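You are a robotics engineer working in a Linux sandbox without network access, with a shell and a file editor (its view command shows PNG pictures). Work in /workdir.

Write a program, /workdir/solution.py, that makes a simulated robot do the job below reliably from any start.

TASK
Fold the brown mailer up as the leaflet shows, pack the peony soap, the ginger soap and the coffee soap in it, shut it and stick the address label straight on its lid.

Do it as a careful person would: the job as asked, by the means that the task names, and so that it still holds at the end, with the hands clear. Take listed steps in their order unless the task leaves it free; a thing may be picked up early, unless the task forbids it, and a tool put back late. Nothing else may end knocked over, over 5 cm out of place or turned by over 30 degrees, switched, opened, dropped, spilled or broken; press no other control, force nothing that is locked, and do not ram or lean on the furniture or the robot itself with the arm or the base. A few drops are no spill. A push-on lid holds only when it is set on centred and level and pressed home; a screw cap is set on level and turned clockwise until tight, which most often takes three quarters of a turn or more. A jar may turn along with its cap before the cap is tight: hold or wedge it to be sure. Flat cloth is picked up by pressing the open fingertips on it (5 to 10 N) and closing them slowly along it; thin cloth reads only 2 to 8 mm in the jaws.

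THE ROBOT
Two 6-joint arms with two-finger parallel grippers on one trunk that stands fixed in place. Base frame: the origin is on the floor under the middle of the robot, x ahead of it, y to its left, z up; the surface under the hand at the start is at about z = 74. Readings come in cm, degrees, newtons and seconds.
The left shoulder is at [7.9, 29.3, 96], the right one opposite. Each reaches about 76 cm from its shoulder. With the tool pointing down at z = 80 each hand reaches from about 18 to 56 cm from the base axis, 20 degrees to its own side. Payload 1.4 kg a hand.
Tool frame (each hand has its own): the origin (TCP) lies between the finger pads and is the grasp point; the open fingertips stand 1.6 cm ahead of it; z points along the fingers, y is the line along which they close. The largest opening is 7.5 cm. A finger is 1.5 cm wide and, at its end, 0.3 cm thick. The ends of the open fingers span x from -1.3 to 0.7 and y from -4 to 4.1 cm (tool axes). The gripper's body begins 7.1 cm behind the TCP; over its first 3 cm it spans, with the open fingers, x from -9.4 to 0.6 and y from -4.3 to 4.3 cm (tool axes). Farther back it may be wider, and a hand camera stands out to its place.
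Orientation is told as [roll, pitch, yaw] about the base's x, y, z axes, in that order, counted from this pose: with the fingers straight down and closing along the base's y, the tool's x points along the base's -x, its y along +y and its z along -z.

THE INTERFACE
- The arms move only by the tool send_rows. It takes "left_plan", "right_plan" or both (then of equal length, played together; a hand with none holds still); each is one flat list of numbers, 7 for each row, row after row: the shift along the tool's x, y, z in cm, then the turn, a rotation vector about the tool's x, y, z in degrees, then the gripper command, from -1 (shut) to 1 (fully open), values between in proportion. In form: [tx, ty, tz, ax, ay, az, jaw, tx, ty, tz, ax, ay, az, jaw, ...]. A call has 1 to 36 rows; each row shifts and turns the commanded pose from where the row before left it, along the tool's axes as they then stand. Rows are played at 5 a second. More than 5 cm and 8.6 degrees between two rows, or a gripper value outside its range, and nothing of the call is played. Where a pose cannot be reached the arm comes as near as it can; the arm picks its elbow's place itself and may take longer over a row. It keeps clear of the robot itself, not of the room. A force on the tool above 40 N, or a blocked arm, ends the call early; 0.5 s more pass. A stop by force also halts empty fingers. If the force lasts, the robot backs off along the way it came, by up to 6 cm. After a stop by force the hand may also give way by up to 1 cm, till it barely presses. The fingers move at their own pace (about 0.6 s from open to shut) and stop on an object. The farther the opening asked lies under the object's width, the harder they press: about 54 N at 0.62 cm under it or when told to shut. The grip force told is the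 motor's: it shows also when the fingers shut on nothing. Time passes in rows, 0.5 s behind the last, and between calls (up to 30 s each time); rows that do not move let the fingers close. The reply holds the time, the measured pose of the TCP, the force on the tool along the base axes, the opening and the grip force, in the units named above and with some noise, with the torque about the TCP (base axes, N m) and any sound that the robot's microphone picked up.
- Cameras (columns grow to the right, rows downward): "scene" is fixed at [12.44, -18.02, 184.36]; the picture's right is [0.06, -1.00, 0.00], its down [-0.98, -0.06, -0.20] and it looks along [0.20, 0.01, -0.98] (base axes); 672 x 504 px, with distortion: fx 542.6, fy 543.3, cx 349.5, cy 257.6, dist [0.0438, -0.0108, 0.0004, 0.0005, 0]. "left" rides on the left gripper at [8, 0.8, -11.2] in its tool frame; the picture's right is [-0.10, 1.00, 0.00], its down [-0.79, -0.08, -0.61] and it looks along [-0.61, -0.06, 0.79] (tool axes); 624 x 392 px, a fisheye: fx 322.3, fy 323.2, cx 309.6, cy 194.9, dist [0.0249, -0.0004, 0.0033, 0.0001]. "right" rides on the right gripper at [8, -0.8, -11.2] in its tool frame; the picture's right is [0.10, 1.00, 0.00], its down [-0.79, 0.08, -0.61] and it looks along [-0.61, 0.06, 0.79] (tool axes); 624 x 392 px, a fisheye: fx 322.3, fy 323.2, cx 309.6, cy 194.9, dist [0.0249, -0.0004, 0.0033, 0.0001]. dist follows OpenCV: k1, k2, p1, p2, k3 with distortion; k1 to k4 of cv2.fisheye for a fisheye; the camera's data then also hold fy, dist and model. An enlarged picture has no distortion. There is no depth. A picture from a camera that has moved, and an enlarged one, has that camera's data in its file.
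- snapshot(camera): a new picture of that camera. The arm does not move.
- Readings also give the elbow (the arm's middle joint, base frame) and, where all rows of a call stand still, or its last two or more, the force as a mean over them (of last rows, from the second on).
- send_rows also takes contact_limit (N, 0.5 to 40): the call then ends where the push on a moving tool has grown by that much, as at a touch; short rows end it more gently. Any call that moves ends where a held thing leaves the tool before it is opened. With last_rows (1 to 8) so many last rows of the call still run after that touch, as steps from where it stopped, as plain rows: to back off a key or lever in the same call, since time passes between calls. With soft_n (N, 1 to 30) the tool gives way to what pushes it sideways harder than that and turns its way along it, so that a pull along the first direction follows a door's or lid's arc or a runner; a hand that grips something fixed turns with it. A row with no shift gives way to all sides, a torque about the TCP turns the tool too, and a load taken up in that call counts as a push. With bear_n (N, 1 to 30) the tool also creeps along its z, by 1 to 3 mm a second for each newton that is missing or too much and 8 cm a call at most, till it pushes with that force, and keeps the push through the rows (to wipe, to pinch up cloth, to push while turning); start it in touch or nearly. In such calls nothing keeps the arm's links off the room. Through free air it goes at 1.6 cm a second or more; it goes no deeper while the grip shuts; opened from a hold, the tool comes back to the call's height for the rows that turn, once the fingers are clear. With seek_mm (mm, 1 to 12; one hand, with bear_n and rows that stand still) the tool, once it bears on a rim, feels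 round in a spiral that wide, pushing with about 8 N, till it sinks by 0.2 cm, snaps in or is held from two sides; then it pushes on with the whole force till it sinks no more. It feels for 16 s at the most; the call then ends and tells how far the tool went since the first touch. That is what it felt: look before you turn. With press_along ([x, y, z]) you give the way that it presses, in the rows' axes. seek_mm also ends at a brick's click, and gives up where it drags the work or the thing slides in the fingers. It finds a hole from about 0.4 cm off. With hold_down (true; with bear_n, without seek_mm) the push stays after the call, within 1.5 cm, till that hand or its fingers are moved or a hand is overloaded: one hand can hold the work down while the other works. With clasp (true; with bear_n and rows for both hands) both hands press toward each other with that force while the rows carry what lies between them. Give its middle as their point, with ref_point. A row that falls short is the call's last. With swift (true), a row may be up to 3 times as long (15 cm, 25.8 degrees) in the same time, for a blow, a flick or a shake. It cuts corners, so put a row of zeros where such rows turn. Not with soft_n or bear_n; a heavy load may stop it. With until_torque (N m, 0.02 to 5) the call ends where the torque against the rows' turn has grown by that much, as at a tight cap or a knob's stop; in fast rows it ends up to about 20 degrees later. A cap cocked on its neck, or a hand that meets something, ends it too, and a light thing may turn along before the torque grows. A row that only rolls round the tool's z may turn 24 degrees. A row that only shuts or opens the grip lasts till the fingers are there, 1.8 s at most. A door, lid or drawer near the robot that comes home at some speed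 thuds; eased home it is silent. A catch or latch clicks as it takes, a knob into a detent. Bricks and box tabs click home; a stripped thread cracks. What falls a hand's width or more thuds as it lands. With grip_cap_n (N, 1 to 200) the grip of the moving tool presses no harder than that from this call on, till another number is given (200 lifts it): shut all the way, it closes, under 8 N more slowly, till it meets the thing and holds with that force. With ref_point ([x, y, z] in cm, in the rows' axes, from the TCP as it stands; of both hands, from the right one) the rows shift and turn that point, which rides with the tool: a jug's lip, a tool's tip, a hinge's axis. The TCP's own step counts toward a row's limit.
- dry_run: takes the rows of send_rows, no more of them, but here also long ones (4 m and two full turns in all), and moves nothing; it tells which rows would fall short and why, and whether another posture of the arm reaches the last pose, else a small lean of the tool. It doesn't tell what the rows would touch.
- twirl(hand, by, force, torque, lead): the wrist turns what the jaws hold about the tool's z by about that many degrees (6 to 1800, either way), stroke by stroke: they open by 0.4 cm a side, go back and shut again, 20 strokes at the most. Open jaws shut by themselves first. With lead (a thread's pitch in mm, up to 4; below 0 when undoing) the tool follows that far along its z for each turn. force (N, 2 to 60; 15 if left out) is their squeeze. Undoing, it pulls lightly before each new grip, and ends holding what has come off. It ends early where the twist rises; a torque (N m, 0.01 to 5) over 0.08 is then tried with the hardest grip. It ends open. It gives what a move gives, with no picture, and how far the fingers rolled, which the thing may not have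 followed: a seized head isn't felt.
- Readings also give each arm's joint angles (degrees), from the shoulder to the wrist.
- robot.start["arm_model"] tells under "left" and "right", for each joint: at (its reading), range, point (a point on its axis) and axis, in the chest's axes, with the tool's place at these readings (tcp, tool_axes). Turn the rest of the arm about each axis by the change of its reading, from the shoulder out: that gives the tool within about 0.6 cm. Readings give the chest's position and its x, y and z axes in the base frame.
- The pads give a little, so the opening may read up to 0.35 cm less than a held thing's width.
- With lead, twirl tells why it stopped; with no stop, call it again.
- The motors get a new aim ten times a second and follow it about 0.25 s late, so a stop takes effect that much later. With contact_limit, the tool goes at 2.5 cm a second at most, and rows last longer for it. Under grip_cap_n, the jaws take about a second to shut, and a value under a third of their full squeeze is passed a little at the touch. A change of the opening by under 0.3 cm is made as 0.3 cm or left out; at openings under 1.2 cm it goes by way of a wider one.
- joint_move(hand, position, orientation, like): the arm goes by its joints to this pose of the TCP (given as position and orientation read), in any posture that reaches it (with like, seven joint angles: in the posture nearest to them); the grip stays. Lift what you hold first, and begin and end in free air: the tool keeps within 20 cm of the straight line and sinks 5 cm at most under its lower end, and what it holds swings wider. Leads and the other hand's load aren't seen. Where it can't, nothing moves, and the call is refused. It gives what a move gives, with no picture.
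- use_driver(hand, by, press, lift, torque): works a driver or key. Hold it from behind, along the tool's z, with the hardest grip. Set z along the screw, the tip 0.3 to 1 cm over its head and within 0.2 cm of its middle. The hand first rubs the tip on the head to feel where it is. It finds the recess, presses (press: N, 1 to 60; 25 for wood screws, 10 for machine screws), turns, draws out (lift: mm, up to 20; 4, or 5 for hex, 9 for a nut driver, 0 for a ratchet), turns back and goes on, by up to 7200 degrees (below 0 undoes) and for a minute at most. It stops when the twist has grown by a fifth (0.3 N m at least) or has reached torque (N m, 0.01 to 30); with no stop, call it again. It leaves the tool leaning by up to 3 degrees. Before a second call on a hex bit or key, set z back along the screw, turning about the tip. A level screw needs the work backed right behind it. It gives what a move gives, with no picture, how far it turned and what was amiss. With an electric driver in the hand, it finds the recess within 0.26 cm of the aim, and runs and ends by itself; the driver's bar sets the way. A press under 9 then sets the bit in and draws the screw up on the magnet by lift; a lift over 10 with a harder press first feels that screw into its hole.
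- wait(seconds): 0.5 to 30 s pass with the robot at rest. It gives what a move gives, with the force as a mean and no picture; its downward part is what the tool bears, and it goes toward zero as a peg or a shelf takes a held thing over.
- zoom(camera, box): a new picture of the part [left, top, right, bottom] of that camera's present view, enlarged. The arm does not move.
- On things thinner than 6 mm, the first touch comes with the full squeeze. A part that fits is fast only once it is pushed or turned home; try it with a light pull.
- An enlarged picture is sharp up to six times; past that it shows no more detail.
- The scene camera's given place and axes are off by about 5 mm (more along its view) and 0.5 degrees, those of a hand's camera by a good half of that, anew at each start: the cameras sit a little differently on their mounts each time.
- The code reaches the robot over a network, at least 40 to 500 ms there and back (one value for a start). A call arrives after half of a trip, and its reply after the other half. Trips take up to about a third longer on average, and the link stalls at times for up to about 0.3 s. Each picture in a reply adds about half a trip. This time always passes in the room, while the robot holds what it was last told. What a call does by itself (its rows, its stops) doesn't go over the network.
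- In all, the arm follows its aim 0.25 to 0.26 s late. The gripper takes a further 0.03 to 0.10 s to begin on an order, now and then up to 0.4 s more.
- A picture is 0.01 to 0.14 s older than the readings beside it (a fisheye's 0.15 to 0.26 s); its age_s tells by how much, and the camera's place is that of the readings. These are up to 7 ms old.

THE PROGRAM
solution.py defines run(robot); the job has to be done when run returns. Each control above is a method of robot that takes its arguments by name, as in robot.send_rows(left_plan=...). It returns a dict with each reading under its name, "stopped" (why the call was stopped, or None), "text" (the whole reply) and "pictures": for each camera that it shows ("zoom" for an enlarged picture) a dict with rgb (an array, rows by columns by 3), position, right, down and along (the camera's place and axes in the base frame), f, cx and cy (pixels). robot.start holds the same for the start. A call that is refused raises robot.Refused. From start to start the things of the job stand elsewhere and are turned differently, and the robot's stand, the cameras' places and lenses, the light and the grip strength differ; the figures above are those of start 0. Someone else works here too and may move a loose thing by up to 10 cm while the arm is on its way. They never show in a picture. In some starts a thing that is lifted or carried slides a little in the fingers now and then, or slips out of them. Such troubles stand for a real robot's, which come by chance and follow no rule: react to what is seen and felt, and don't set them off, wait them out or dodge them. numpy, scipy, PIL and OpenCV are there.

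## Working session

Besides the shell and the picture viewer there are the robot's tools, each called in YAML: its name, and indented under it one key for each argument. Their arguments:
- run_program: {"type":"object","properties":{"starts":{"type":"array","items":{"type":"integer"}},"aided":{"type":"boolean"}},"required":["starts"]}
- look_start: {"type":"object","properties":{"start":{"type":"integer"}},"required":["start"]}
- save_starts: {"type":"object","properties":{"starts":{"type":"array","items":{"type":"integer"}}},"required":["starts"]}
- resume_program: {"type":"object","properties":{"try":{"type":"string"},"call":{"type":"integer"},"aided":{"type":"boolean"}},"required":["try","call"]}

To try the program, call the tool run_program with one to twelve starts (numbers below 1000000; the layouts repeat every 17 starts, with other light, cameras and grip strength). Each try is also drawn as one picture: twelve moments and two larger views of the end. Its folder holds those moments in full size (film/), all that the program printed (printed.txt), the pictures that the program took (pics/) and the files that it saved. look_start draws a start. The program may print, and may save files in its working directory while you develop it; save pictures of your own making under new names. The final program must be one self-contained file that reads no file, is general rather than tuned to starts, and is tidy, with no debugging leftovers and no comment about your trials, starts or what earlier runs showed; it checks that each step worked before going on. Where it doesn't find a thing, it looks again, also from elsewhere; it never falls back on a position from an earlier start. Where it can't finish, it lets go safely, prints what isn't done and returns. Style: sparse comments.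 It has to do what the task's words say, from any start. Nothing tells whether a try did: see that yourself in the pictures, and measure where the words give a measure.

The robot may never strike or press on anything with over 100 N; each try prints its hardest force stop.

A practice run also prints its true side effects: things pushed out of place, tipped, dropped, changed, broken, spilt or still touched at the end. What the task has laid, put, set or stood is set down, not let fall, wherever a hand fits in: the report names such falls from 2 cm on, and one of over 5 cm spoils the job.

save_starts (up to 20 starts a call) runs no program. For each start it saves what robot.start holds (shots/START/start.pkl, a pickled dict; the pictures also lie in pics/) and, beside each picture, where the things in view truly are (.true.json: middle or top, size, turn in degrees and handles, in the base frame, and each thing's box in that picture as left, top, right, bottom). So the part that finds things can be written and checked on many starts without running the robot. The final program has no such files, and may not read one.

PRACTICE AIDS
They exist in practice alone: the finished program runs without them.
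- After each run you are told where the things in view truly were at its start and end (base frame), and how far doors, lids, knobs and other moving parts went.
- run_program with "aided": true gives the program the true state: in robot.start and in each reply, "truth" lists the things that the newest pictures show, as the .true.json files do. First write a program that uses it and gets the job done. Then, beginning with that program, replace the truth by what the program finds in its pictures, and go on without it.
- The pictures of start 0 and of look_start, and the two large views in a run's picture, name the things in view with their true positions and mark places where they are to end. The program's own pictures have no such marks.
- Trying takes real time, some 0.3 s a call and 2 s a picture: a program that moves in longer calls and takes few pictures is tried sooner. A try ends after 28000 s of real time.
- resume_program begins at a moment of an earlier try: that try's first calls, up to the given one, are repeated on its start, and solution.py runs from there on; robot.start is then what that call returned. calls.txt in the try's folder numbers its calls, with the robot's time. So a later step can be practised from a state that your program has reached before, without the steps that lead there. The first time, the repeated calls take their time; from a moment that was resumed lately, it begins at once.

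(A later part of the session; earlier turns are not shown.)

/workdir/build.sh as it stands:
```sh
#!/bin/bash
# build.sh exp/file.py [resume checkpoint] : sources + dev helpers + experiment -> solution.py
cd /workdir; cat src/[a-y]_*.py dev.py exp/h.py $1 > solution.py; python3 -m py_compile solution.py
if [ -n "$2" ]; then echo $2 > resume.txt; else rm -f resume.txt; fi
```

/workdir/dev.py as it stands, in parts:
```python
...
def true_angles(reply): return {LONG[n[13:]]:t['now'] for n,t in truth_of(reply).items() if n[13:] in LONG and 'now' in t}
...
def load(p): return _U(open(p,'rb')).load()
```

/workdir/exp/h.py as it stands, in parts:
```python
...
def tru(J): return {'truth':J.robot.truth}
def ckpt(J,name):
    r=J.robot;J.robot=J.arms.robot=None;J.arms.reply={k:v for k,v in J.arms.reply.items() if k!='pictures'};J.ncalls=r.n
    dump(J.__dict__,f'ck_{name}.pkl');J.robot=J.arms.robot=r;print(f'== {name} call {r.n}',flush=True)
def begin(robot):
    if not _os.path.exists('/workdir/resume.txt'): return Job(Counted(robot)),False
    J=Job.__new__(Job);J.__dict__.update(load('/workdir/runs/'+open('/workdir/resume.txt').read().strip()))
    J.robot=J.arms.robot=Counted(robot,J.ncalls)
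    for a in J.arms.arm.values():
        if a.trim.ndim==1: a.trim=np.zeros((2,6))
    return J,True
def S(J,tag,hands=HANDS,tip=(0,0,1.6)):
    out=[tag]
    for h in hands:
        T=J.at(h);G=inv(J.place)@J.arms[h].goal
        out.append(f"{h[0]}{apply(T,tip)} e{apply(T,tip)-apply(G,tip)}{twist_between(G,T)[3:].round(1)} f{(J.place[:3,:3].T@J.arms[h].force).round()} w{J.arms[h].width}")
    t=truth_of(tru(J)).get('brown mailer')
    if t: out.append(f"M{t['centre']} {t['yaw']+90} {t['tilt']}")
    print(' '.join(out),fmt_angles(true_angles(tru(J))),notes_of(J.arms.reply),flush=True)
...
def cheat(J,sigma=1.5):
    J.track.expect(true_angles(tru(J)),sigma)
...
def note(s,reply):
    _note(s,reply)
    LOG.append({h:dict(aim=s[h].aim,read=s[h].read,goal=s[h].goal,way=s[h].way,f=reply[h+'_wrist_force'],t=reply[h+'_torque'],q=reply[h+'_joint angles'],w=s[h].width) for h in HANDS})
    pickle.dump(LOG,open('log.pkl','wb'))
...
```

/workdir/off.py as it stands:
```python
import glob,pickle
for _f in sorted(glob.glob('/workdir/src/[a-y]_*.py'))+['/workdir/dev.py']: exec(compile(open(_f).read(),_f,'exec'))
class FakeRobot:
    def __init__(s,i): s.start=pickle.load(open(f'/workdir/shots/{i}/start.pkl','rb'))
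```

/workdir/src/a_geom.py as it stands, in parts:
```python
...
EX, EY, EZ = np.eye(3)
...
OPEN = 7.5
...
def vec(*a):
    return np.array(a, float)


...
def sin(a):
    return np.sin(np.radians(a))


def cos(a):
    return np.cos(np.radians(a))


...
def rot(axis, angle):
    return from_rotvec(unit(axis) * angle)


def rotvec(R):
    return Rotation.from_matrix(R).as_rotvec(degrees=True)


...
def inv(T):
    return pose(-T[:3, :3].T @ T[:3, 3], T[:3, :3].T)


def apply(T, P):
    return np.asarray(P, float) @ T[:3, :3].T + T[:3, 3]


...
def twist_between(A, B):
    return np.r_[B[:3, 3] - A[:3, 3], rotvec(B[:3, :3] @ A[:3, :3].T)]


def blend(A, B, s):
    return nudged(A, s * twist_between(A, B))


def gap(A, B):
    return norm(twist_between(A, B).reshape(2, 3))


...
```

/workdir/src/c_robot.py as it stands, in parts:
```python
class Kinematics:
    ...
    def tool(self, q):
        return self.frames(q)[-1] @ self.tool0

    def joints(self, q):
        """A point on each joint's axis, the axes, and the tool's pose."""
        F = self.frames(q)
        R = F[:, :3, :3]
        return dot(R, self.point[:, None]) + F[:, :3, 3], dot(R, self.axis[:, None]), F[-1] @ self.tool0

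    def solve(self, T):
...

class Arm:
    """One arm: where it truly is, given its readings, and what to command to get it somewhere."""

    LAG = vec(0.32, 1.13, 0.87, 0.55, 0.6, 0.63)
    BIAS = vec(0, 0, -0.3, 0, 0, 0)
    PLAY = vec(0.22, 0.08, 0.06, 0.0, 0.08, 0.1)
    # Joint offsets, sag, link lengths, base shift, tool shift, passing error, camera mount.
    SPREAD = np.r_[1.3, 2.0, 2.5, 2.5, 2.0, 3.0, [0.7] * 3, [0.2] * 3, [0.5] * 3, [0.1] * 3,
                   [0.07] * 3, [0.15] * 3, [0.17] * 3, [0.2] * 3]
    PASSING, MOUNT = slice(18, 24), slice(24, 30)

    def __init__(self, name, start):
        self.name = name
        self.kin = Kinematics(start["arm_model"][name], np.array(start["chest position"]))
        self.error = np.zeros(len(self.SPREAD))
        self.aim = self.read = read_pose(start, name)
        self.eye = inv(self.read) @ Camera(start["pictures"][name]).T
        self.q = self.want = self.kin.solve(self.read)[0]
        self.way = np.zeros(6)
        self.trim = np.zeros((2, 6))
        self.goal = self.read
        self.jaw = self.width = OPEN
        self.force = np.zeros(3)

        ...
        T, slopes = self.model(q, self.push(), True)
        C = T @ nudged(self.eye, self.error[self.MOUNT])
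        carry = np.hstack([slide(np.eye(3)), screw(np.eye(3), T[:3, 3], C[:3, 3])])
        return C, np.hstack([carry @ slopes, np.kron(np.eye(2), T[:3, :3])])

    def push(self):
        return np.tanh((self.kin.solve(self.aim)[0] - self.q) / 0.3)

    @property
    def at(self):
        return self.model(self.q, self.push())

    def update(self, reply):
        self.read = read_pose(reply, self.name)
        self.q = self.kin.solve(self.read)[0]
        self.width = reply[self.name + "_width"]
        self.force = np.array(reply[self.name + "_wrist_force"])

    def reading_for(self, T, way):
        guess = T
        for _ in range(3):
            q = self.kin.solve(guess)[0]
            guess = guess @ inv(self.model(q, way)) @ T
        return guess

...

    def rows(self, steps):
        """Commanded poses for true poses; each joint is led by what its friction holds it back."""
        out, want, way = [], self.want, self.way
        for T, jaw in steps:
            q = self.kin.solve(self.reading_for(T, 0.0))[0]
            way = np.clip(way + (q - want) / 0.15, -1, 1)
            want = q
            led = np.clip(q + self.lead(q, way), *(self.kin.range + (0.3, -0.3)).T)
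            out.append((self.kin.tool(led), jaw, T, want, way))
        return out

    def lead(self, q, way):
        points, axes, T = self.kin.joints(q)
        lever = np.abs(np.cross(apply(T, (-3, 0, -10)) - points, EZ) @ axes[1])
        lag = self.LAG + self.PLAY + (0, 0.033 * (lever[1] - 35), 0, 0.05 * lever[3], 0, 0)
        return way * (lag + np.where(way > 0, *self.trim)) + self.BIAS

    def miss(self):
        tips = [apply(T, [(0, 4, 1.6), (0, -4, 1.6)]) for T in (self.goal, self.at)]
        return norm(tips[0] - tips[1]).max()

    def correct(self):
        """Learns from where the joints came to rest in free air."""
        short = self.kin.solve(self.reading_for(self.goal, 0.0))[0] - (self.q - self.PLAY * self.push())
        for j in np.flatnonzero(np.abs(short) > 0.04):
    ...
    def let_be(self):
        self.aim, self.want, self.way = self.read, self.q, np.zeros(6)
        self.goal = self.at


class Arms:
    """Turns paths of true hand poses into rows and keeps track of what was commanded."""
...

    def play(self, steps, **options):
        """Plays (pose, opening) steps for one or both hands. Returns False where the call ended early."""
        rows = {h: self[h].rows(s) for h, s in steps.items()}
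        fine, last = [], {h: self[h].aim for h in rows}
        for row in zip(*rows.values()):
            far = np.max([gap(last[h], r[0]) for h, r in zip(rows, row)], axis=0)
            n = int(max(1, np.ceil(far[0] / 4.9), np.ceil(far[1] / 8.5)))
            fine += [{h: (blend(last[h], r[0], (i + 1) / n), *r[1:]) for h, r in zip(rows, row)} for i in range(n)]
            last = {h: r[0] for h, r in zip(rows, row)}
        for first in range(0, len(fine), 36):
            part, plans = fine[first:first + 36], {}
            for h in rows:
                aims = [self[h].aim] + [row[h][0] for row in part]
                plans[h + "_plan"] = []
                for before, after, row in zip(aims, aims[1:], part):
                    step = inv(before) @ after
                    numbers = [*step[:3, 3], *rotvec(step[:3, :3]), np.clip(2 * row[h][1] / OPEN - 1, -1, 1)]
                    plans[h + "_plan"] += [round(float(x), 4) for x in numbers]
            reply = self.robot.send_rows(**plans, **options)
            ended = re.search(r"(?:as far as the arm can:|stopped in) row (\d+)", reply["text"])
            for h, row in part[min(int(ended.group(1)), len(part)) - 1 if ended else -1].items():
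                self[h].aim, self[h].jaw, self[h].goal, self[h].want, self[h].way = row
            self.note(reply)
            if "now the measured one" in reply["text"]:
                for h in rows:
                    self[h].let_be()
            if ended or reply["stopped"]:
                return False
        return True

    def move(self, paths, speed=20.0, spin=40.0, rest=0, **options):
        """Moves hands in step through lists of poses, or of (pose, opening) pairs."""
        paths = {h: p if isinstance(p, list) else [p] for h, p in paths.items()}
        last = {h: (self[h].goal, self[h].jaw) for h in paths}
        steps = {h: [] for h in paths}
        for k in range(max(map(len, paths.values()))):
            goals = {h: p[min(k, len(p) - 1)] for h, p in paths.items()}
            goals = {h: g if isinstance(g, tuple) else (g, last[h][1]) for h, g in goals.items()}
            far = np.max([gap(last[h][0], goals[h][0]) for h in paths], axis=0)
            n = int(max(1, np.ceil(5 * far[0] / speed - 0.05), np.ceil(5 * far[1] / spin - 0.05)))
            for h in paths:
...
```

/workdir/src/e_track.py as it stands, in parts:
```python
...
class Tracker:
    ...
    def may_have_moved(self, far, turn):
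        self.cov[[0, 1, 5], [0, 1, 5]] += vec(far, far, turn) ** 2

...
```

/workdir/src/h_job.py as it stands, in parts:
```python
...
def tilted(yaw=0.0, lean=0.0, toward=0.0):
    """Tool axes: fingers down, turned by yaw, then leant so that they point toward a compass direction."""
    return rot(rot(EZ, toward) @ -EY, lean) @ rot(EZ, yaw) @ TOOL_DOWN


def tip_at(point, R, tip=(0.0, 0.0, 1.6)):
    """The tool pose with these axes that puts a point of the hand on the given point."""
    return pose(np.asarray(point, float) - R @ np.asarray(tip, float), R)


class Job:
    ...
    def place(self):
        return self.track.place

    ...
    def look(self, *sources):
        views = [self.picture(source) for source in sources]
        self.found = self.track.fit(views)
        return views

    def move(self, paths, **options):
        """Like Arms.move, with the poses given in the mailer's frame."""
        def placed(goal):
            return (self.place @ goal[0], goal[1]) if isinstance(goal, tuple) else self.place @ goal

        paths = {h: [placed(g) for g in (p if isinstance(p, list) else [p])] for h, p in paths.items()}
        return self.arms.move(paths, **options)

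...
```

```bash
cd /workdir && cat > ana11.py <<'EOF'
exec(open('/workdir/off.py').read())
D=load('runs/019_start7/ck_cal.pkl');a=D['arms']['left'];L=pickle.load(open('runs/022_start7/log.pkl','rb'))
R=[]
for r in L:
    r=r['left'];q=a.kin.solve(r['read'])[0];qa=a.kin.solve(r['aim'])[0]
    p,ax,T=a.kin.joints(q);Jv=np.cross(ax,T[:3,3]-p).T
    R.append((q-qa,Jv,ax.T,np.array(r['f']),100*np.array(r['t']),q,r['q']))
print(R[0][5],R[0][6])
def fit(name,fn,x0):
    res=lambda x:np.concatenate([np.r_[(fn(x,r)[:3]-r[3]),(fn(x,r)[3:]-r[4])/10] for r in R])
    s=optimize.least_squares(res,x0,loss='soft_l1');print(name,s.x,np.std(res(s.x).reshape(-1,6),axis=0));return s.x
def dls(x,r):
    J=np.vstack([r[1]/100,r[2]*x[7]]);w=np.linalg.solve(J@J.T+x[6]**2*np.eye(6),J@(x[:6]*r[0]/100));w[3:]*=100*x[7];return w
fit('dls',dls,[140,140,140,17,17,17,.05,1])
def sep(x,r):
    tau=x[:6]*r[0];f=np.linalg.lstsq(r[1].T,tau,rcond=None)[0];t=np.linalg.lstsq(r[2].T,tau-r[1].T@f,rcond=None)[0];return np.r_[f,t]
fit('sep',sep,[140,140,140,17,17,17])
EOF
python3 ana11.py
```

```text
[ 17.57  23.45 130.97  26.45  89.17  19.26] [17.6, 23.4, 0.0, 131.0, 26.4, 89.2, 19.3]
dls [   87.31    84.88    22.65    24.44     9.12    13.89     0.04 -3196.06] [2.84 1.4  2.21 3.37 5.39 1.89]
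sep [ 98.6  116.79 147.77  19.99  11.36  29.87] [1.98 1.57 2.41 2.57 1.09 1.04]
```

```bash
cd /workdir && cat > ana12.py <<'EOF'
exec(open('/workdir/off.py').read())
D=load('runs/019_start7/ck_cal.pkl');a=D['arms']['left'];L=pickle.load(open('runs/022_start7/log.pkl','rb'))
for i,r in enumerate(L):
    r=r['left'];q=a.kin.solve(r['read'])[0];qa=a.kin.solve(r['aim'])[0]
    print(i,twist_between(r['aim'],r['read']).round(1),r['f'],r['t'],q.round(0))
EOF
python3 ana12.py
```

```text
0 [ 0.3 -0.   0.6  0.4 -0.5 -1. ] [-0.2, -1.5, 3.1] [0.1, 0.04, -0.06] [ 18.  23. 131.  26.  89.  19.]
1 [ 0.3 -0.   1.3  0.4 -0.3 -0.8] [-1.6, -0.5, 13.2] [0.08, -0.11, -0.06] [ 17.  26. 131.  24.  89.  19.]
2 [ 1.4  0.3  1.9  0.1 -1.3 -0.1] [5.6, 3.0, 20.1] [-0.01, 0.15, -0.08] [ 18.  25. 133.  22.  89.  19.]
3 [ 0.8 -0.7  1.3 -1.2 -0.6  0.7] [3.5, -2.1, 13.4] [0.1, 0.13, 0.12] [ 16.  24. 134.  20.  88.  18.]
4 [ 0.5  1.5  1.5  3.2 -0.9 -1.2] [-2.3, 6.7, 15.7] [-0.09, -0.02, -0.17] [ 20.  26. 131.  24.  92.  20.]
5 [ 1.5  0.1  1.3  1.6 -2.4  0.1] [5.3, -1.3, 15.4] [0.15, 0.08, 0.06] [ 19.  23. 135.  20.  91.  20.]
6 [ 0.5  0.2  1.5  1.  -1.3  0.2] [-2.9, 1.1, 15.7] [0.08, -0.24, 0.08] [ 17.  27. 130.  26.  89.  19.]
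7 [ 0.7  0.1  1.3 -0.1 -0.4 -0.5] [4.6, 1.5, 13.6] [-0.03, 0.15, -0.11] [ 20.  25. 132.  23.  93.  21.]
8 [ 0.6  0.2  1.3  1.5 -0.4 -1.4] [3.4, 0.6, 15.1] [0.08, 0.13, -0.14] [ 19.  22. 136.  18.  91.  23.]
9 [ 0.3  0.2  1.5  1.  -0.7  0.4] [-3.3, 2.3, 16.5] [0.1, -0.01, 0.11] [ 17.  25. 133.  21.  87.  16.]
10 [ 0.8 -0.3 -0.6 -1.3 -1.7 -0.7] [1.0, 2.1, -2.6] [-0.1, -0.05, -0.08] [ 18.  12. 125.  40.  89.  19.]
11 [-0.1 -0.1  0.5 -1.   0.1  0.7] [-0.3, 0.0, 4.1] [-0.05, 0.13, 0.05] [ 36.  13. 149.   3. 102. -25.]
12 [ 0.  -0.1  1.4  0.5 -0.1  0.2] [-6.1, -1.4, 22.4] [0.03, 0.23, 0.01] [ 37.  17. 149.   0. 103. -25.]
13 [ 1.  -0.1  1.9  2.1 -2.  -1.3] [-5.1, -3.8, 27.2] [0.14, 0.22, -0.11] [ 39.  17. 150.  -2. 106. -23.]
14 [ 0.6 -0.7  1.5  0.9 -1.7 -0.5] [-8.6, -7.7, 26.5] [0.14, 0.18, 0.12] [ 37.  15. 152.  -4. 103. -25.]
15 [ 0.1  1.4  1.6  4.9 -1.2 -1.1] [-6.8, 3.0, 21.5] [0.03, 0.07, -0.15] [ 40.  19. 148.   1. 108. -22.]
16 [ 1.4  0.2  1.4  3.1 -3.3 -0.7] [-2.7, -3.4, 15.4] [0.21, 0.11, -0.06] [ 40.  17. 152.  -5. 108. -22.]
17 [ 0.2  0.4  1.7  2.7 -2.1  0.3] [-11.5, -1.2, 24.4] [0.07, -0.03, 0.17] [ 37.  18. 148.   2. 103. -24.]
18 [ 0.4  0.3  1.7  2.7 -0.8 -1.1] [-4.5, -0.9, 23.3] [0.14, 0.22, -0.08] [ 40.  19. 148.   2. 108. -22.]
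19 [ 0.4  0.2  1.4  3.3 -1.  -1.6] [-6.3, -4.2, 24.0] [0.17, 0.23, -0.08] [ 41.  17. 152.  -5. 109. -20.]
20 [ 0.4  0.2  1.5  3.1 -1.8  0.6] [-9.5, -5.9, 26.5] [0.22, 0.12, 0.21] [ 37.  15. 153.  -6. 103. -27.]
21 [ 0.8 -1.  -0.3 -2.2 -1.9 -1.2] [0.6, 0.7, -1.8] [-0.11, -0.02, -0.09] [ 36.  -2. 142.  20. 102. -24.]
22 [ 0.3 -0.3  1.1  0.2 -0.9  0.3] [-0.1, -1.5, 2.1] [0.05, 0.1, 0.07] [ 14.  54.  83.  20.  97. -76.]
23 [ 0.6 -0.4  2.7  0.1 -1.2  0.3] [-6.7, 0.2, 9.6] [-0.06, 0.16, 0.01] [ 14.  54.  83.  19.  97. -76.]
24 [ 0.5  0.4  0.6  1.4 -0.5 -0.1] [5.2, -1.1, 2.8] [-0.01, 0.17, -0.1] [ 15.  53.  86.  15.  99. -75.]
25 [ 0.4 -1.   0.6  0.5 -0.8  0. ] [5.0, -4.6, 2.1] [0.04, -0.01, 0.11] [ 15.  53.  87.  14.  97. -76.]
26 [ 1.   0.9  2.5  1.8 -2.9  1.1] [-10.1, 4.6, 6.8] [-0.07, -0.1, -0.11] [ 16.  54.  85.  17. 101. -74.]
27 [ 1.2 -0.   0.7  1.2 -2.6  0.8] [8.4, -3.0, -1.0] [0.02, 0.08, 0.12] [ 15.  52.  89.  11.  99. -75.]
28 [ 0.9 -0.3  2.6  1.1 -3.1  0.5] [-10.6, 1.2, 8.0] [0.01, -0.08, 0.03] [ 15.  55.  82.  21.  98. -75.]
29 [ 0.3  0.2  0.6  0.6 -0.4  1. ] [5.6, -2.7, 2.8] [-0.09, 0.11, 0.07] [ 16.  54.  85.  17. 102. -76.]
30 [ 0.3  0.   0.6  2.5 -0.6  0.1] [5.2, -3.3, 1.5] [0.13, 0.13, -0.06] [ 16.  53.  89.  11. 102. -72.]
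31 [ 0.8 -0.2  0.9  1.1 -2.1  0.9] [3.6, -2.9, 2.2] [0.02, -0.13, 0.12] [ 14.  52.  89.  13.  95. -78.]
32 [ 0.7 -0.3 -0.9 -1.  -1.3 -0.8] [0.1, 1.1, -2.0] [-0.13, -0.02, -0.06] [ 15.  45.  79.  29.  97. -76.]
```

```bash
cd /workdir && cat > ana11.py <<'EOF'
exec(open('/workdir/off.py').read())
D=load('runs/019_start7/ck_cal.pkl');a=D['arms']['left'];L=pickle.load(open('runs/022_start7/log.pkl','rb'))
R=[]
for i,r in enumerate(L):
    if i in (10,21,32): continue
    r=r['left'];q=a.kin.solve(r['read'])[0];qa=a.kin.solve(r['aim'])[0]
    p,ax,T=a.kin.joints(q);Jv=np.cross(ax,T[:3,3]-p).T
    R.append((q-qa,Jv,ax.T,np.array(r['f']),100*np.array(r['t']),q,r['q']))
def fit(name,fn,x0):
    res=lambda x:np.concatenate([np.r_[(fn(x,r)[:3]-r[3]),(fn(x,r)[3:]-r[4])/4] for r in R])
    s=optimize.least_squares(res,x0,loss='soft_l1',x_scale=np.abs(x0)+.1);print(name,s.x,np.std(res(s.x).reshape(-1,6),axis=0));return s.x
def dls(x,r):
    J=np.vstack([r[1]/100,r[2]]);W=np.diag([x[6]**2]*3+[x[7]**2]*3)
    w=np.linalg.solve(J@J.T+W,J@(x[:6]*r[0]/100+np.r_[0,x[8:11],0,0]*r[1][2]/100+np.r_[0,x[11:14],0,0]));w[3:]*=100;return w
fit('dls',dls,[140,140,140,17,17,17,.02,1,0,0,0,0,0,0])
fit('dls',dls,[140,140,140,17,17,17,.02,.1,0,0,0,0,0,0])
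def sep(x,r):
    tau=x[:6]*r[0]+np.r_[0,x[6:9],0,0]*r[1][2];f=np.linalg.lstsq(r[1].T,tau,rcond=None)[0];t=np.linalg.lstsq(r[2].T,tau-r[1].T@f,rcond=None)[0];return np.r_[f,t]
fit('sep',sep,[140,140,140,17,17,17,0,0,0])
EOF
python3 ana11.py
```

```text
dls [137.09  82.88 210.91  52.56  14.9   67.71   0.     2.31   1.49   1.8   -1.77  -0.54   0.46  -0.59] [1.83 1.14 2.26 0.97 1.8  1.36]
dls [137.11  82.89 210.88  52.53  14.9   67.72   0.     2.31   1.49   1.79  -1.75  -0.54   0.45  -0.59] [1.83 1.14 2.26 0.97 1.8  1.36]
sep [ 77.68  86.5  114.13  30.73  12.88  29.35   2.03   0.16   1.86] [2.7  1.78 2.48 5.08 2.37 2.33]
```

```bash
cd /workdir && cat > ana11.py <<'EOF'
exec(open('/workdir/off.py').read())
D=load('runs/019_start7/ck_cal.pkl');a=D['arms']['left'];L=pickle.load(open('runs/022_start7/log.pkl','rb'))
R=[]
for i,r in enumerate(L):
    if i in (10,21,32,0,11,22): continue
    r=r['left'];q=a.kin.solve(r['read'])[0];qa=a.kin.solve(r['aim'])[0]
    p,ax,T=a.kin.joints(q);Jv=np.cross(ax,apply(T,(.3,0,1.6))-p).T
    R.append((q-qa,Jv,np.array(r['f'])))
def res(c,show=False):
    out=[]
    for d,Jv,f in R:
        s=Arm.LAG*.8
        A=np.vstack([Jv.T*c[:,None]/s[:,None],np.eye(3)/3]);b=np.r_[d/s,f/3]
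        F=np.linalg.lstsq(A,b,rcond=None)[0];out.append(A@F-b)
        if show: print(F.round(0),f,d-Jv.T@F*c)
    return np.concatenate(out)
s=optimize.least_squares(res,1/np.array([140,140,140,17,17,17.]),x_scale=.01);print(1/s.x);res(s.x,True)
EOF
python3 ana11.py
```

```text
[142.97 136.82 163.87   5.01  11.01   6.36]
[ 2.  1. 12.] [-1.6 -0.5 13.2] [ 0.49 -0.28  0.07 -0.02  0.18 -0.08]
[ 4.  2. 21.] [ 5.6  3.  20.1] [-0.7   0.69 -0.16 -0.   -0.4  -0.34]
[ 1.  0. 13.] [ 3.5 -2.1 13.4] [ 0.41  0.17 -0.52  0.04  0.43  0.68]
[ 3.  2. 15.] [-2.3  6.7 15.7] [-0.46 -0.53  0.88 -0.05 -0.29 -0.22]
[ 2.  1. 15.] [ 5.3 -1.3 15.4] [ 0.54  0.39 -0.79  0.08  0.7   1.29]
[ 3.  1. 12.] [-2.9  1.1 15.7] [ 0.45 -0.94  0.91 -0.    0.59  1.06]
[ 2.  0. 14.] [ 4.6  1.5 13.6] [-0.41  0.32  0.01 -0.01 -0.36 -0.48]
[ 1.  2. 15.] [ 3.4  0.6 15.1] [ 0.63  0.32 -0.56  0.01  0.17 -0.14]
[ 2.  1. 14.] [-3.3  2.3 16.5] [ 0.5  -0.82  0.68 -0.    0.62  1.09]
[-6. -4. 20.] [-6.1 -1.4 22.4] [-0.47 -0.86  0.07 -0.02 -0.15  0.14]
[-7. -4. 24.] [-5.1 -3.8 27.2] [-0.4  -0.81 -0.54  0.06 -0.49 -0.84]
[-10.  -5.  31.] [-8.6 -7.7 26.5] [ 0.58  0.69 -0.22 -0.01  0.48  0.65]
[-4. -2. 17.] [-6.8  3.  21.5] [-0.36 -0.85  0.72 -0.01 -0.41 -0.61]
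[-4. -2. 16.] [-2.7 -3.4 15.4] [-0.    0.01 -0.93  0.03 -0.02 -0.06]
[-6. -4. 26.] [-11.5  -1.2  24.4] [ 0.2  -0.13  1.19 -0.11  0.54  1.21]
[-6. -4. 20.] [-4.5 -0.9 23.3] [-0.4  -0.8  -0.38  0.03 -0.45 -0.66]
[-8. -4. 23.] [-6.3 -4.2 24. ] [-0.07  0.25 -0.54  0.04 -0.33 -0.75]
[-9. -3. 31.] [-9.5 -5.9 26.5] [ 0.46  0.55 -0.16 -0.06  0.68  1.3 ]
[-4. -2.  7.] [-6.7  0.2  9.6] [-0.34 -0.77 -0.37 -0.01 -0.29  0.09]
[-0.  1.  1.] [ 5.2 -1.1  2.8] [ 0.01  0.27 -1.1   0.14 -0.08 -0.86]
[-3. -1.  6.] [ 5.  -4.6  2.1] [ 0.59  1.78 -0.95 -0.04  0.57  0.75]
[-2.  0.  4.] [-10.1   4.6   6.8] [-0.42 -1.49  0.64 -0.02 -0.4  -0.16]
[-1.  0.  2.] [ 8.4 -3.  -1. ] [ 0.42  1.3  -1.47 -0.    0.43  0.55]
[-4. -2.  9.] [-10.6   1.2   8. ] [-0.01  0.01  0.81 -0.11  0.04  0.58]
[-1.  0.  1.] [ 5.6 -2.7  2.8] [-0.01  0.42 -1.3  -0.    0.06  0.52]
[-2. -0.  5.] [ 5.2 -3.3  1.5] [ 0.44  1.43 -0.8   0.08  0.33 -0.44]
[-2. -0.  5.] [ 3.6 -2.9  2.2] [ 0.48  1.25 -0.47 -0.08  0.49  0.93]
```

```bash
cd /workdir && python3 - <<'EOF'
s=open('src/c_robot.py').read()
a=s.index("class Arm:")
s=s[:a]+'''class Step:
    """A pose of the hand, its opening, and the force and torque (N cm) that it is to exert at a point of it."""

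    def __init__(self, T, opening=None, force=(0, 0, 0), point=(0.3, 0, 1.6), torque=(0, 0, 0)):
        self.T, self.opening = T, opening
        self.load = np.r_[force, np.cross(T[:3, :3] @ point, force) + torque].astype(float)

    def placed(self, frame, opening=None):
        step = Step(frame @ self.T, opening if self.opening is None else self.opening)
        step.load = (self.load.reshape(2, 3) @ frame[:3, :3].T).ravel()
        return step

    def toward(self, other, s):
        step = Step(blend(self.T, other.T, s), self.opening + s * (other.opening - self.opening))
        step.load = self.load + s * (other.load - self.load)
        return step


'''+s[a:]
a=s.index("    def rows(self, steps):");b=s.index("    def lead(self")
s=s[:a]+'''    def rows(self, steps):
        """Commanded poses for steps; each joint is led by what its friction and its load hold it back."""
        out, want, way = [], self.want, self.way
        for step in steps:
            q = self.kin.solve(self.reading_for(step.T, 0.0))[0]
            loaded = q + step.load @ self.jacobian(q) / self.STIFFNESS
            way = np.clip(way + (loaded - want) / 0.15, -1, 1)
            want = loaded
            led = np.clip(loaded + self.lead(q, way), *(self.kin.range + (0.3, -0.3)).T)
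            out.append((self.kin.tool(led), step, want, way))
        return out

    def jacobian(self, q):
        points, axes, T = self.kin.joints(q)
        return np.hstack([np.cross(axes, T[:3, 3] - points), axes]).T

    def exerted(self, point=(0.3, 0, 1.6)):
        """The force at a point of the hand that best explains how far the joints are held back."""
        J = self.jacobian(self.q)
        J = J[:3] + np.cross(J[3:].T, self.read[:3, :3] @ point).T
        behind = self.kin.solve(self.aim)[0] - self.q - self.BIAS - 0.7 * self.LAG * self.way
        return np.linalg.lstsq((J / self.STIFFNESS / self.LAG).T, behind / self.LAG, rcond=None)[0]

'''+s[b:]
s=s.replace("""    BIAS = vec(0, 0, -0.3, 0, 0, 0)
""","""    BIAS = vec(0, 0, -0.3, 0, 0, 0)
    STIFFNESS = vec(140, 140, 140, 17.5, 17.5, 17.5)
""")
s=s.replace("""        self.goal = self.read
        self.jaw = self.width = OPEN
""","""        self.step = Step(self.read, OPEN)
        self.width = OPEN
""")
s=s.replace("""    @property
    def at(self):""","""    @property
    def goal(self):
        return self.step.T

    @property
    def at(self):""")
s=s.replace("        self.goal = self.at\n","        self.step = Step(self.at, self.step.opening)\n")
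a=s.index("    def play(self, steps");
s=s[:a]+'''    def play(self, steps, **options):
        """Plays steps for one or both hands. Returns False where the call ended early."""
        rows = {h: self[h].rows(s) for h, s in steps.items()}
        fine, last = [], {h: self[h].aim for h in rows}
        for row in zip(*rows.values()):
            far = np.max([gap(last[h], r[0]) for h, r in zip(rows, row)], axis=0)
            n = int(max(1, np.ceil(far[0] / 4.9), np.ceil(far[1] / 8.5)))
            fine += [{h: (blend(last[h], r[0], (i + 1) / n), *r[1:]) for h, r in zip(rows, row)} for i in range(n)]
            last = {h: r[0] for h, r in zip(rows, row)}
        for first in range(0, len(fine), 36):
            part, plans = fine[first:first + 36], {}
            for h in rows:
                aims = [self[h].aim] + [row[h][0] for row in part]
                plans[h + "_plan"] = []
                for before, after, row in zip(aims, aims[1:], part):
                    change = inv(before) @ after
                    jaw = np.clip(2 * row[h][1].opening / OPEN - 1, -1, 1)
                    plans[h + "_plan"] += [round(float(x), 4) for x in (*change[:3, 3], *rotvec(change[:3, :3]), jaw)]
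            reply = self.robot.send_rows(**plans, **options)
            ended = re.search(r"(?:as far as the arm can:|stopped in) row (\\d+)", reply["text"])
            for h, row in part[min(int(ended.group(1)), len(part)) - 1 if ended else -1].items():
                self[h].aim, self[h].step, self[h].want, self[h].way = row
            self.note(reply)
            if "now the measured one" in reply["text"]:
                for h in rows:
                    self[h].let_be()
            if ended or reply["stopped"]:
                return False
        return True

    def move(self, paths, frame=np.eye(4), speed=20.0, spin=40.0, rest=0, **options):
        """Moves hands in step through lists of steps or plain poses, given in a frame."""
        paths = {h: p if isinstance(p, list) else [p] for h, p in paths.items()}
        last = {h: self[h].step for h in paths}
        steps = {h: [] for h in paths}
        for k in range(max(map(len, paths.values()))):
            goals = {h: p[min(k, len(p) - 1)] for h, p in paths.items()}
            goals = {h: (g if isinstance(g, Step) else Step(g)).placed(frame, last[h].opening) for h, g in goals.items()}
            far = np.max([gap(last[h].T, goals[h].T) for h in paths], axis=0)
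            n = int(max(1, np.ceil(5 * far[0] / speed - 0.05), np.ceil(5 * far[1] / spin - 0.05)))
            for h in paths:
                steps[h] += [last[h].toward(goals[h], (i + 1) / n) for i in range(n)]
            last = goals
        return self.play({h: s + s[-1:] * rest for h, s in steps.items()}, **options)

    def settle(self, *hands, within=0.12):
        for _ in range(4):
            off = [h for h in hands if self[h].miss() > within]
            if not off:
                break
            for h in off:
                self[h].correct()
            self.play({h: [self[h].step] * 2 for h in off})

    def grip(self, openings, **options):
        steps = {h: self[h].step.placed(np.eye(4)) for h in openings}
        for h, opening in openings.items():
            steps[h].opening = opening
        self.play({h: [step] for h, step in steps.items()}, **options)

    def wait(self, seconds):
        self.note(self.robot.wait(seconds=seconds))
'''
open('src/c_robot.py','w').write(s)
s=open('src/h_job.py').read()
a=s.index('        """Like Arms.move');b=s.index("    def at(self")
s=s[:a]+"        return self.arms.move(paths, self.place, **options)\n\n"+s[b:]
open('src/h_job.py','w').write(s)
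h=open('exp/h.py').read()
h=h.replace("        if a.trim.ndim==1: a.trim=np.zeros((2,6))\n","        if a.trim.ndim==1: a.trim=np.zeros((2,6));a.step=Step(a.__dict__.pop('goal'),a.jaw)\n")
h=h.replace("f{(J.place[:3,:3].T@J.arms[h].force).round()}","x{(J.place[:3,:3].T@J.arms[h].exerted(tip)).round(1)}")
open('exp/h.py','w').write(h)
EOF
cat > exp/e9.py <<'EOF'
def run(robot):
    J,resumed=begin(robot)
    h='left';inner=(.3,3.9,1.6)
    R0=rot(EY,-2.1)@tilted(-90,15,-90)
    P=lambda z,a=0,w=7.5,f=0:Step(tip_at((-5.45,6,z),rot(EY,a)@R0,(.3,w/2+.15,1.6)),None,(0,0,-f),(.3,w/2+.15 if a else 0,1.6),(0,min(a,20)*1.4,0))
    J.move({h:[P(8),P(2)],'right':tip_at((2,-16,12),tilted(60,25,70))},rest=3);J.look(h);J.move({h:P(1.2)},rest=2);J.arms.settle(h);S(J,'over',[h],inner)
    J.move({h:[P(.2),P(.2,f=10)]},speed=6,rest=1);S(J,'down',[h],inner)
    J.arms.grip({h:0},grip_cap_n=10);S(J,'clamp',[h],inner);w=J.arms[h].width
    for a in (10,20,40):
        J.move({h:P(.2,a,w,12)},spin=30);S(J,f'a{a}',[h],(.3,w/2+.15,1.6))
    J.arms.grip({h:7.5},grip_cap_n=200);J.move({h:P(5,40)});S(J,'off',[h])
    R=rot(EY,-12)@tilted(-90,25,-90);pad=(.3,-3.75,1.6)
    Q=lambda x,z,f=(0,0,0):Step(tip_at((x,6,z),R,pad),None,f,pad)
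    hold=lambda z,f=0:Step(tip_at((0,-8,z),tilted(30,30,70)),0,(0,0,-f))
    J.move({h:Q(-14,6),'right':hold(4)},rest=2);cheat(J);J.track.may_have_moved(.5,2);J.look(h,'right');ckpt(J,'pried')
    a0=true_angles(tru(J))['front']
    if a0<5: return
    J.move({h:[Q(-13.5,.5)]*2,'right':[hold(.2),hold(.2,18)]},speed=8);S(J,'hold')
    def A(a,r=6.0,f=0): return Q(-5.9-r*cos(a),r*sin(a)-1.0,(f*sin(a),0,f*cos(a)))
    for a1 in (60,90,115,135):
        J.move({h:[A(a,f=min(4,(a-a0)/5)) for a in np.arange(a0,a1+1,5)]},speed=8,rest=1);S(J,f'to{a1}',[h],pad)
        J.move({h:[A(a,7.5) for a in np.arange(a1,max(a1-75,15),-10)]},speed=10,rest=1);S(J,'back',[])
        J.arms.wait(3);S(J,'wait',[])
        a0=true_angles(tru(J))['front'];cheat(J);J.look(h)
        J.move({h:A(a0-5,7.5)})
EOF
./build.sh exp/e9.py 019_start7/ck_cal.pkl
```

```text
(no output)
```

resume_program:
  try: "019_start7"
  call: 12
  aided: true

```text
start 7: the program ran to its end; ended at 101 s after 35 calls; force stops 0; side effects: parcel is still touched; picture: runs/023_start7/film.png
truly, at the start (base frame, cm): brown mailer middle [41.6, 1.4, 74.1], turned -86.0 degrees; peony soap middle [32.1, 31.6, 75.0], turned -152.0 degrees; brown mailer inside top [42.0, 1.4, 74.3], turned -86.0 degrees; ginger soap middle [64.1, 34.7, 75.0], turned 90.0 degrees; coffee soap middle [45.1, 31.7, 75.0], turned -13.0 degrees; address label middle [32.9, -31.5, 81.6], turned -106.0 degrees; foot bung middle [34.0, -45.5, 75.7], turned -90.0 degrees; label feeder middle [38.0, -32.9, 77.7], turned -106.0 degrees; mould pipe middle [34.0, -55.0, 79.5], turned 0.0 degrees; brown mailer left inner wall middle [40.0, 23.0, 74.1], turned to 0.0 degrees (shut 90.0, open 0.0); brown mailer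 left wall top middle [40.2, 19.3, 74.1], turned to 0.0 degrees (shut 90.0, open 0.0); foot bung middle [43.5, -45.5, 75.7], turned -90.0 degrees; mould pipe middle [43.5, -55.0, 79.5], turned 0.0 degrees; brown mailer left front ear middle [31.5, 13.8, 74.1], turned to -0.0 degrees (shut 90.0, open 0.0); brown mailer left outer wall middle [40.5, 15.6, 74.1], turned to -0.0 degrees (shut 90.0, open 0.0); brown mailer left back ear middle [49.7, 15.2, 74.1], turned to 0.0 degrees (shut 90.0, open 0.0)
truly, at the end (base frame, cm): brown mailer middle [43.5, 1.6, 74.1], turned -95.0 degrees; peony soap middle [32.1, 31.6, 75.0], turned -152.0 degrees; brown mailer inside top [43.9, 1.5, 74.3], turned -95.0 degrees; ginger soap middle [64.1, 34.7, 75.0], turned 90.0 degrees; coffee soap middle [45.1, 31.7, 75.0], turned -13.0 degrees; address label middle [32.9, -31.5, 81.6], turned -106.0 degrees; brown mailer right outer wall middle [42.3, -12.6, 74.2], turned to 0.1 degrees (shut 90.0, open 0.0); brown mailer front wall middle [34.6, 2.3, 75.7], turned to 26.8 degrees (shut 90.0, open 0.0); brown mailer right front ear middle [33.6, -10.8, 75.6], turned to -0.0 degrees (shut 90.0, open 0.0); brown mailer right wall top middle [42.0, -16.3, 74.2], turned to -0.0 degrees (shut 90.0, open 0.0); brown mailer left front ear middle [35.8, 15.4, 75.6], turned to 0.0 degrees (shut 90.0, open 0.0); brown mailer right back ear middle [51.5, -12.3, 74.2], turned to 0.1 degrees (shut 90.0, open 0.0); brown mailer right inner wall middle [41.7, -20.0, 74.2], turned to -0.0 degrees (shut 90.0, open 0.0); brown mailer back wall middle [52.8, 0.8, 74.2], turned to 0.0 degrees (shut 90.0, open 0.0); brown mailer left outer wall middle [44.6, 15.8, 74.2], turned to -0.0 degrees (shut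 90.0, open 0.0); brown mailer left wall top middle [45.0, 19.5, 74.2], turned to 0.0 degrees (shut 90.0, open 0.0)
truly, parts that move: brown mailer left inner wall turns from 90 (shut) to 0 (open) degrees: 0 at the start, 0 to 0 on the way, -0 at the end; brown mailer left wall top turns from 90 (shut) to 0 (open) degrees: 0 at the start, 0 to 0 on the way, 0 at the end; brown mailer left front ear turns from 90 (shut) to 0 (open) degrees: -0 at the start, -0 to -0 on the way, 0 at the end; brown mailer left outer wall turns from 90 (shut) to 0 (open) degrees: -0 at the start, -0 to -0 on the way, -0 at the end; brown mailer left back ear turns from 90 (shut) to 0 (open) degrees: 0 at the start, 0 to 0 on the way, 0 at the end; brown mailer right outer wall turns from 90 (shut) to 0 (open) degrees: -0 at the start, -0 to 0.1 on the way, 0.1 at the end; brown mailer right wall top turns from 90 (shut) to 0 (open) degrees: 0 at the start, 0 to 0 on the way, -0 at the end; brown mailer right back ear turns from 90 (shut) to 0 (open) degrees: 0 at the start, 0 to 0.1 on the way, 0.1 at the end
  look14  [113 124] [41.49  1.5 ] 4.3 
over l[-5.47  5.98  1.24] e[-0.02 -0.02  0.04][ 0.2 -0.2  0.3] x[ 1.  -0.6 -3.7] w7.5 M[41.6, 1.4, 74.1] 4.0 0  
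down l[-5.78  6.25  0.2 ] e[-0.33  0.25  0.  ][0.8 0.5 0.2] x[  2.4  -0.3 -12.6] w7.5 M[41.6, 1.4, 74.2] 4.0 0  
clamp l[-5.78  6.23  0.18] e[-0.33  0.23 -0.02][0.9 0.4 0. ] x[  2.4  -0.4 -12.8] w6.29 M[41.4, 1.4, 74.2] 5.0 0  
a10 l[-6.25  6.15  0.24] e[-0.8   0.15  0.04][ 1.8  0.9 -0.2] x[  0.2  -0.6 -15. ] w6.29 M[41.4, 1.4, 74.1] 5.0 0 F11 
a20 l[-6.17  6.17  0.31] e[-0.72  0.17  0.11][ 1.2  1.1 -0.2] x[ -0.4  -0.4 -10.9] w6.29 M[41.4, 1.4, 74.1] 5.0 0 F21 
a40 l[-5.89  6.02  0.4 ] e[-0.44  0.02  0.2 ][ 0.7  0.6 -0.6] x[ 0.4 -0.3 -9.2] w6.27 M[41.4, 1.4, 74.1] 5.0 0 F40 
off l[-8.2   5.48  7.65] e[ 0.28 -0.23  0.2 ][-1.  -0.2  0.3] x[-1.4  0.4  0.2] w7.47 M[41.5, 1.4, 74.2] 5.0 0 F15 
  look26  [337 356] [41.42  1.68] 4.8 
== pried call 26
hold l[-9.93  5.74  1.45] e[-0.07  0.01  0.05][ 0.3  0.  -0.1] x[ 1.5 -1.6 -4. ] w7.47 r[-0.6  -8.28  0.24] e[-0.6  -0.28  0.04][-0.9  0.9 -0.2] x[  0.3   0.7 -19.2] w0.0 M[41.5, 1.4, 74.1] 5.0 0 F15 
to60 l[-9.15  6.44  3.93] e[-0.24  0.44 -0.26][ 1.3  0.5 -0. ] x[ 3.3 -0.4  3.3] w7.5 M[42.1, 1.5, 74.1] 2.0 0 F48 
back M[42.1, 1.5, 74.1] 1.0 0 F20 
wait M[42.1, 1.5, 74.1] 1.0 0 F20 
  look31  [ 67 144] [41.43  1.68] 4.8 
to90 l[-6.62  6.5   4.81] e[-0.77  0.5  -0.19][1.2 1.4 0. ] x[ 4.5 -0.6 -0. ] w7.5 M[43.5, 1.6, 74.1] -5.0 0 F56 
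back M[43.5, 1.6, 74.1] -5.0 0 F26 
wait M[43.5, 1.6, 74.1] -5.0 0 F26 
  look36  [ 35 143] [41.42  1.68] 4.8 
to115 l[-0.98  5.64  5.29] e[ 2.77 -0.36  0.69][-0.3 -5.6  1.2] x[ 0.  -0.2 -0.6] w7.47 M[43.5, 1.6, 74.1] -5.0 0 F26 
back M[43.5, 1.6, 74.1] -5.0 0 F26 
wait M[43.5, 1.6, 74.1] -5.0 0 F26 
  look41  [ 37 136] [41.42  1.68] 4.8 
to135 l[-0.12  6.2   3.6 ] e[1.83 0.2  0.08][ 0.6 -3.8  0.8] x[-0.1 -0.1 -0.6] w7.47 M[43.5, 1.6, 74.1] -5.0 0 F27 
back M[43.5, 1.6, 74.1] -5.0 0 F27 
wait M[43.5, 1.6, 74.1] -5.0 0 F27 
  look46  [ 36 126] [41.41  1.67] 4.8
```

```bash
cd /workdir && cat > exp/e11.py <<'EOF'
def run(robot):
    J,resumed=begin(robot)
    h='left';pad=(.3,-3.75,1.6)
    Q=lambda x,z,f=(0,0,0),t=-12:Step(tip_at((x,3,z),rot(EY,t)@tilted(-90,30,-90),pad),None,f,pad)
    hold=lambda z,f=0,g=0:Step(tip_at((5.3,-5,z),tilted(90,30,90)),7.5,(-g,0,-f))
    a0=rest=15
    J.move({h:[Q(-14,6),Q(-13.5,.5),Q(-13.5,.5)],'right':[hold(4),hold(.2),hold(.2,22)]},speed=12);S(J,'hold')
    def A(a,r=6.0,f=0): return Q(-5.9-r*cos(a),r*sin(a)-.6*sin(a)+(.6 if a>90 else -.6)*abs(cos(a)),(f*sin(a),0,f*cos(a)),-12-max(0,a-90)*.25)
    for a1,wait in ((75,0),(75,8),(100,0),(125,0),(150,0),(170,0)):
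        F=lambda a:max(0,.85*(a-max(rest,.6*(a-15)))/5.5)
        an=np.arange(a0,a1+1,5)
        J.move({h:[A(a,f=F(a)) for a in an],'right':[hold(.2,22,.5*F(a)*sin(a)) for a in an]},speed=8,rest=1);S(J,f'to{a1}',tip=pad)
        if wait: J.arms.wait(wait);S(J,'held',[])
        J.move({h:[A(a,6.5+min(1.5,(a1-a)/30)) for a in np.arange(a1,max(.6*a1-30,15),-10)],'right':hold(.2,22)},speed=10,rest=1);S(J,'back',[])
        a0=rest=true_angles(tru(J))['front'];cheat(J);J.track.may_have_moved(.5,2);J.look(h)
        J.move({h:[A(a0-8,8),A(a0-8)]})
    J.arms.wait(20);S(J,'wait',[])
EOF
./build.sh exp/e11.py 023_start7/ck_pried.pkl
```

```text
(no output)
```

resume_program:
  try: "023_start7"
  call: 26
  aided: true

```text
start 7: the program ran to its end; ended at 135 s after 27 calls; force stops 0; side effects: parcel is still touched; parcel back is still touched; picture: runs/024_start7/film.png
truly, at the start (base frame, cm): brown mailer middle [41.6, 1.4, 74.1], turned -86.0 degrees; peony soap middle [32.1, 31.6, 75.0], turned -152.0 degrees; brown mailer inside top [42.0, 1.4, 74.3], turned -86.0 degrees; ginger soap middle [64.1, 34.7, 75.0], turned 90.0 degrees; coffee soap middle [45.1, 31.7, 75.0], turned -13.0 degrees; address label middle [32.9, -31.5, 81.6], turned -106.0 degrees; foot bung middle [34.0, -45.5, 75.7], turned -90.0 degrees; label feeder middle [38.0, -32.9, 77.7], turned -106.0 degrees; mould pipe middle [34.0, -55.0, 79.5], turned 0.0 degrees; brown mailer left inner wall middle [40.0, 23.0, 74.1], turned to 0.0 degrees (shut 90.0, open 0.0); brown mailer left wall top middle [40.2, 19.3, 74.1], turned to 0.0 degrees (shut 90.0, open 0.0); foot bung middle [43.5, -45.5, 75.7], turned -90.0 degrees; mould pipe middle [43.5,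 -55.0, 79.5], turned 0.0 degrees; brown mailer left front ear middle [31.5, 13.8, 74.1], turned to -0.0 degrees (shut 90.0, open 0.0); brown mailer left outer wall middle [40.5, 15.6, 74.1], turned to -0.0 degrees (shut 90.0, open 0.0); brown mailer left back ear middle [49.7, 15.2, 74.1], turned to 0.0 degrees (shut 90.0, open 0.0)
truly, at the end (base frame, cm): brown mailer middle [41.7, 1.5, 74.2], turned -86.0 degrees; peony soap middle [32.1, 31.6, 75.0], turned -152.0 degrees; brown mailer inside top [42.1, 1.5, 74.3], turned -86.0 degrees; ginger soap middle [64.1, 34.7, 75.0], turned 90.0 degrees; coffee soap middle [45.1, 31.7, 75.0], turned -13.0 degrees; address label middle [32.9, -31.5, 81.6], turned -106.0 degrees; brown mailer front wall middle [35.7, 1.1, 77.5], turned to 89.0 degrees (shut 90.0, open 0.0); brown mailer back wall middle [51.0, 2.1, 74.1], turned to -0.0 degrees (shut 90.0, open 0.0); brown mailer right back ear middle [51.7, -11.0, 74.2], turned to 0.1 degrees (shut 90.0, open 0.0); brown mailer right outer wall middle [42.6, -12.7, 74.2], turned to 0.0 degrees (shut 90.0, open 0.0); brown mailer left front ear middle [33.2, 13.5, 77.4], turned to -38.3 degrees (shut 90.0, open 0.0); brown mailer right wall top middle [42.9, -16.4, 74.2], turned to -0.0 degrees (shut 90.0, open 0.0); brown mailer left outer wall middle [40.7, 15.7, 74.2], turned to 0.0 degrees (shut 90.0, open 0.0); brown mailer right front ear middle [35.0, -11.5, 77.4], turned to -38.3 degrees (shut 90.0, open 0.0); brown mailer right lid wing middle [60.9, -9.4, 74.2], turned to 0.1 degrees (shut 90.0, open 0.0); brown mailer lid middle [60.1, 2.8, 74.2], turned to 0.0 degrees (shut 90.0, open 0.0)
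truly, parts that move: brown mailer left inner wall turns from 90 (shut) to 0 (open) degrees: 0 at the start, 0 to 0 on the way, -0 at the end; brown mailer left wall top turns from 90 (shut) to 0 (open) degrees: 0 at the start, 0 to 0 on the way, -0 at the end; brown mailer left front ear turns from 90 (shut) to 0 (open) degrees: -0 at the start, -76.1 to -0 on the way, -38.3 at the end; brown mailer left outer wall turns from 90 (shut) to 0 (open) degrees: -0 at the start, -0 to -0 on the way, 0 at the end; brown mailer left back ear turns from 90 (shut) to 0 (open) degrees: 0 at the start, 0 to 0 on the way, 0 at the end; brown mailer right outer wall turns from 90 (shut) to 0 (open) degrees: -0 at the start, -0 to 0.1 on the way, 0 at the end; brown mailer right wall top turns from 90 (shut) to 0 (open) degrees: 0 at the start, 0 to 0 on the way, -0 at the end; brown mailer right back ear turns from 90 (shut) to 0 (open) degrees: 0 at the start, 0 to 0.1 on the way, 0.1 at the end
hold l[-9.81  2.69  1.42] e[ 0.06 -0.05 -0.01][ 0.1 -0.   0.1] x[ 0.9 -1.3 -2.2] w7.47 r[ 4.5  -5.54  0.05] e[-0.8  -0.54 -0.15][-1.2  1.1  0.3] x[ -0.1   0.6 -23.1] w7.47 M[41.5, 1.4, 74.1] 5.0 0 F15 
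to75 l[-5.98  2.73  5.77] e[ 1.47 -0.27  0.7 ][-0.4 -2.8  0.9] x[ 4.4 -1.  -0.5] w7.5 r[ 7.95 -5.88 -0.51] e[-1.1  -0.62 -0.56][-1.5  1.8  0.1] x[  0.5   1.1 -24.7] w7.49 M[41.5, 1.4, 74.2] 4.0 0 F87 
back M[41.5, 1.4, 74.2] 4.0 0 F43 
  look30  [144 166] [41.54  1.53] 4.8 
to75 l[-6.6   2.74  5.29] e[ 1.05 -0.26  0.3 ][-0.1 -2.3  0.8] x[2.5 0.5 2.8] w7.5 r[ 7.86 -5.71 -0.57] e[-1.19 -0.45 -0.62][-1.6  1.8  0.3] x[  1.    0.8 -23.8] w7.47 M[41.5, 1.4, 74.2] 4.0 0 F81 
held M[41.6, 1.4, 74.2] 4.0 0 F82 
back M[41.6, 1.4, 74.1] 4.0 0 F44 
  look35  [133 165] [41.53  1.46] 4.7 
to100 l[-2.7   2.77  5.86] e[ 2.24 -0.23  0.44][-0.7 -4.6  1.3] x[ 4.6 -0.2 -0.9] w7.5 r[ 7.84 -5.63 -0.64] e[-1.21 -0.37 -0.69][-1.5  2.1  0.6] x[ -0.2   0.9 -24.2] w7.49 M[41.6, 1.5, 74.2] 4.0 0 F118 
back M[41.6, 1.5, 74.2] 4.0 0 F56 
  look39  [153 173] [41.65  1.53] 4.7 
to125 l[1.6  3.66 5.79] e[4.37 0.66 0.87][ 0.8 -8.3  3.3] x[ 1.8 -1.2 -2.8] w7.47 r[ 7.73 -5.69 -0.65] e[-1.32 -0.43 -0.7 ][-1.5  2.1  0.6] x[ -0.4   0.8 -23.9] w7.49 M[41.6, 1.5, 74.2] 4.0 0 F60 
back M[41.6, 1.5, 74.2] 4.0 0 F60 
  look43  [162 181] [41.73  1.6 ] 4.6 
to150 l[-0.62  2.18  3.81] e[ 0.08 -0.82  0.59][-0.9 -0.4 -0.4] x[  8.   -2.1 -14.3] w7.49 r[ 8.15 -5.52 -0.06] e[-0.9  -0.26 -0.11][-1.4  1.2  0.8] x[  1.4   0.5 -22.9] w7.47 M[41.6, 1.5, 74.1] 4.0 0 F145 lfe-16 rfe-16 
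back M[41.7, 1.5, 74.2] 4.0 0 F78 lfe-6 rfe-6 
  look47  [134 155] [41.79  1.64] 4.3 
to170 l[-0.36  3.09  2.07] e[-0.33  0.09  0.35][0.4 0.5 0.3] x[  7.5  -4.2 -20.4] w7.43 r[ 8.3  -5.52  0.02] e[-0.75 -0.26 -0.03][-1.4  0.7  1.3] x[  2.7   0.4 -21.9] w7.47 M[41.7, 1.5, 74.1] 4.0 0 F161 lfe-76 rfe-76 
back M[41.7, 1.5, 74.2] 4.0 0 F89 lfe-38 rfe-38 
  look51  [127 164] [41.85  1.44] 4.2 
wait M[41.7, 1.5, 74.2] 4.0 0 F89 lfe-38 rfe-38
```

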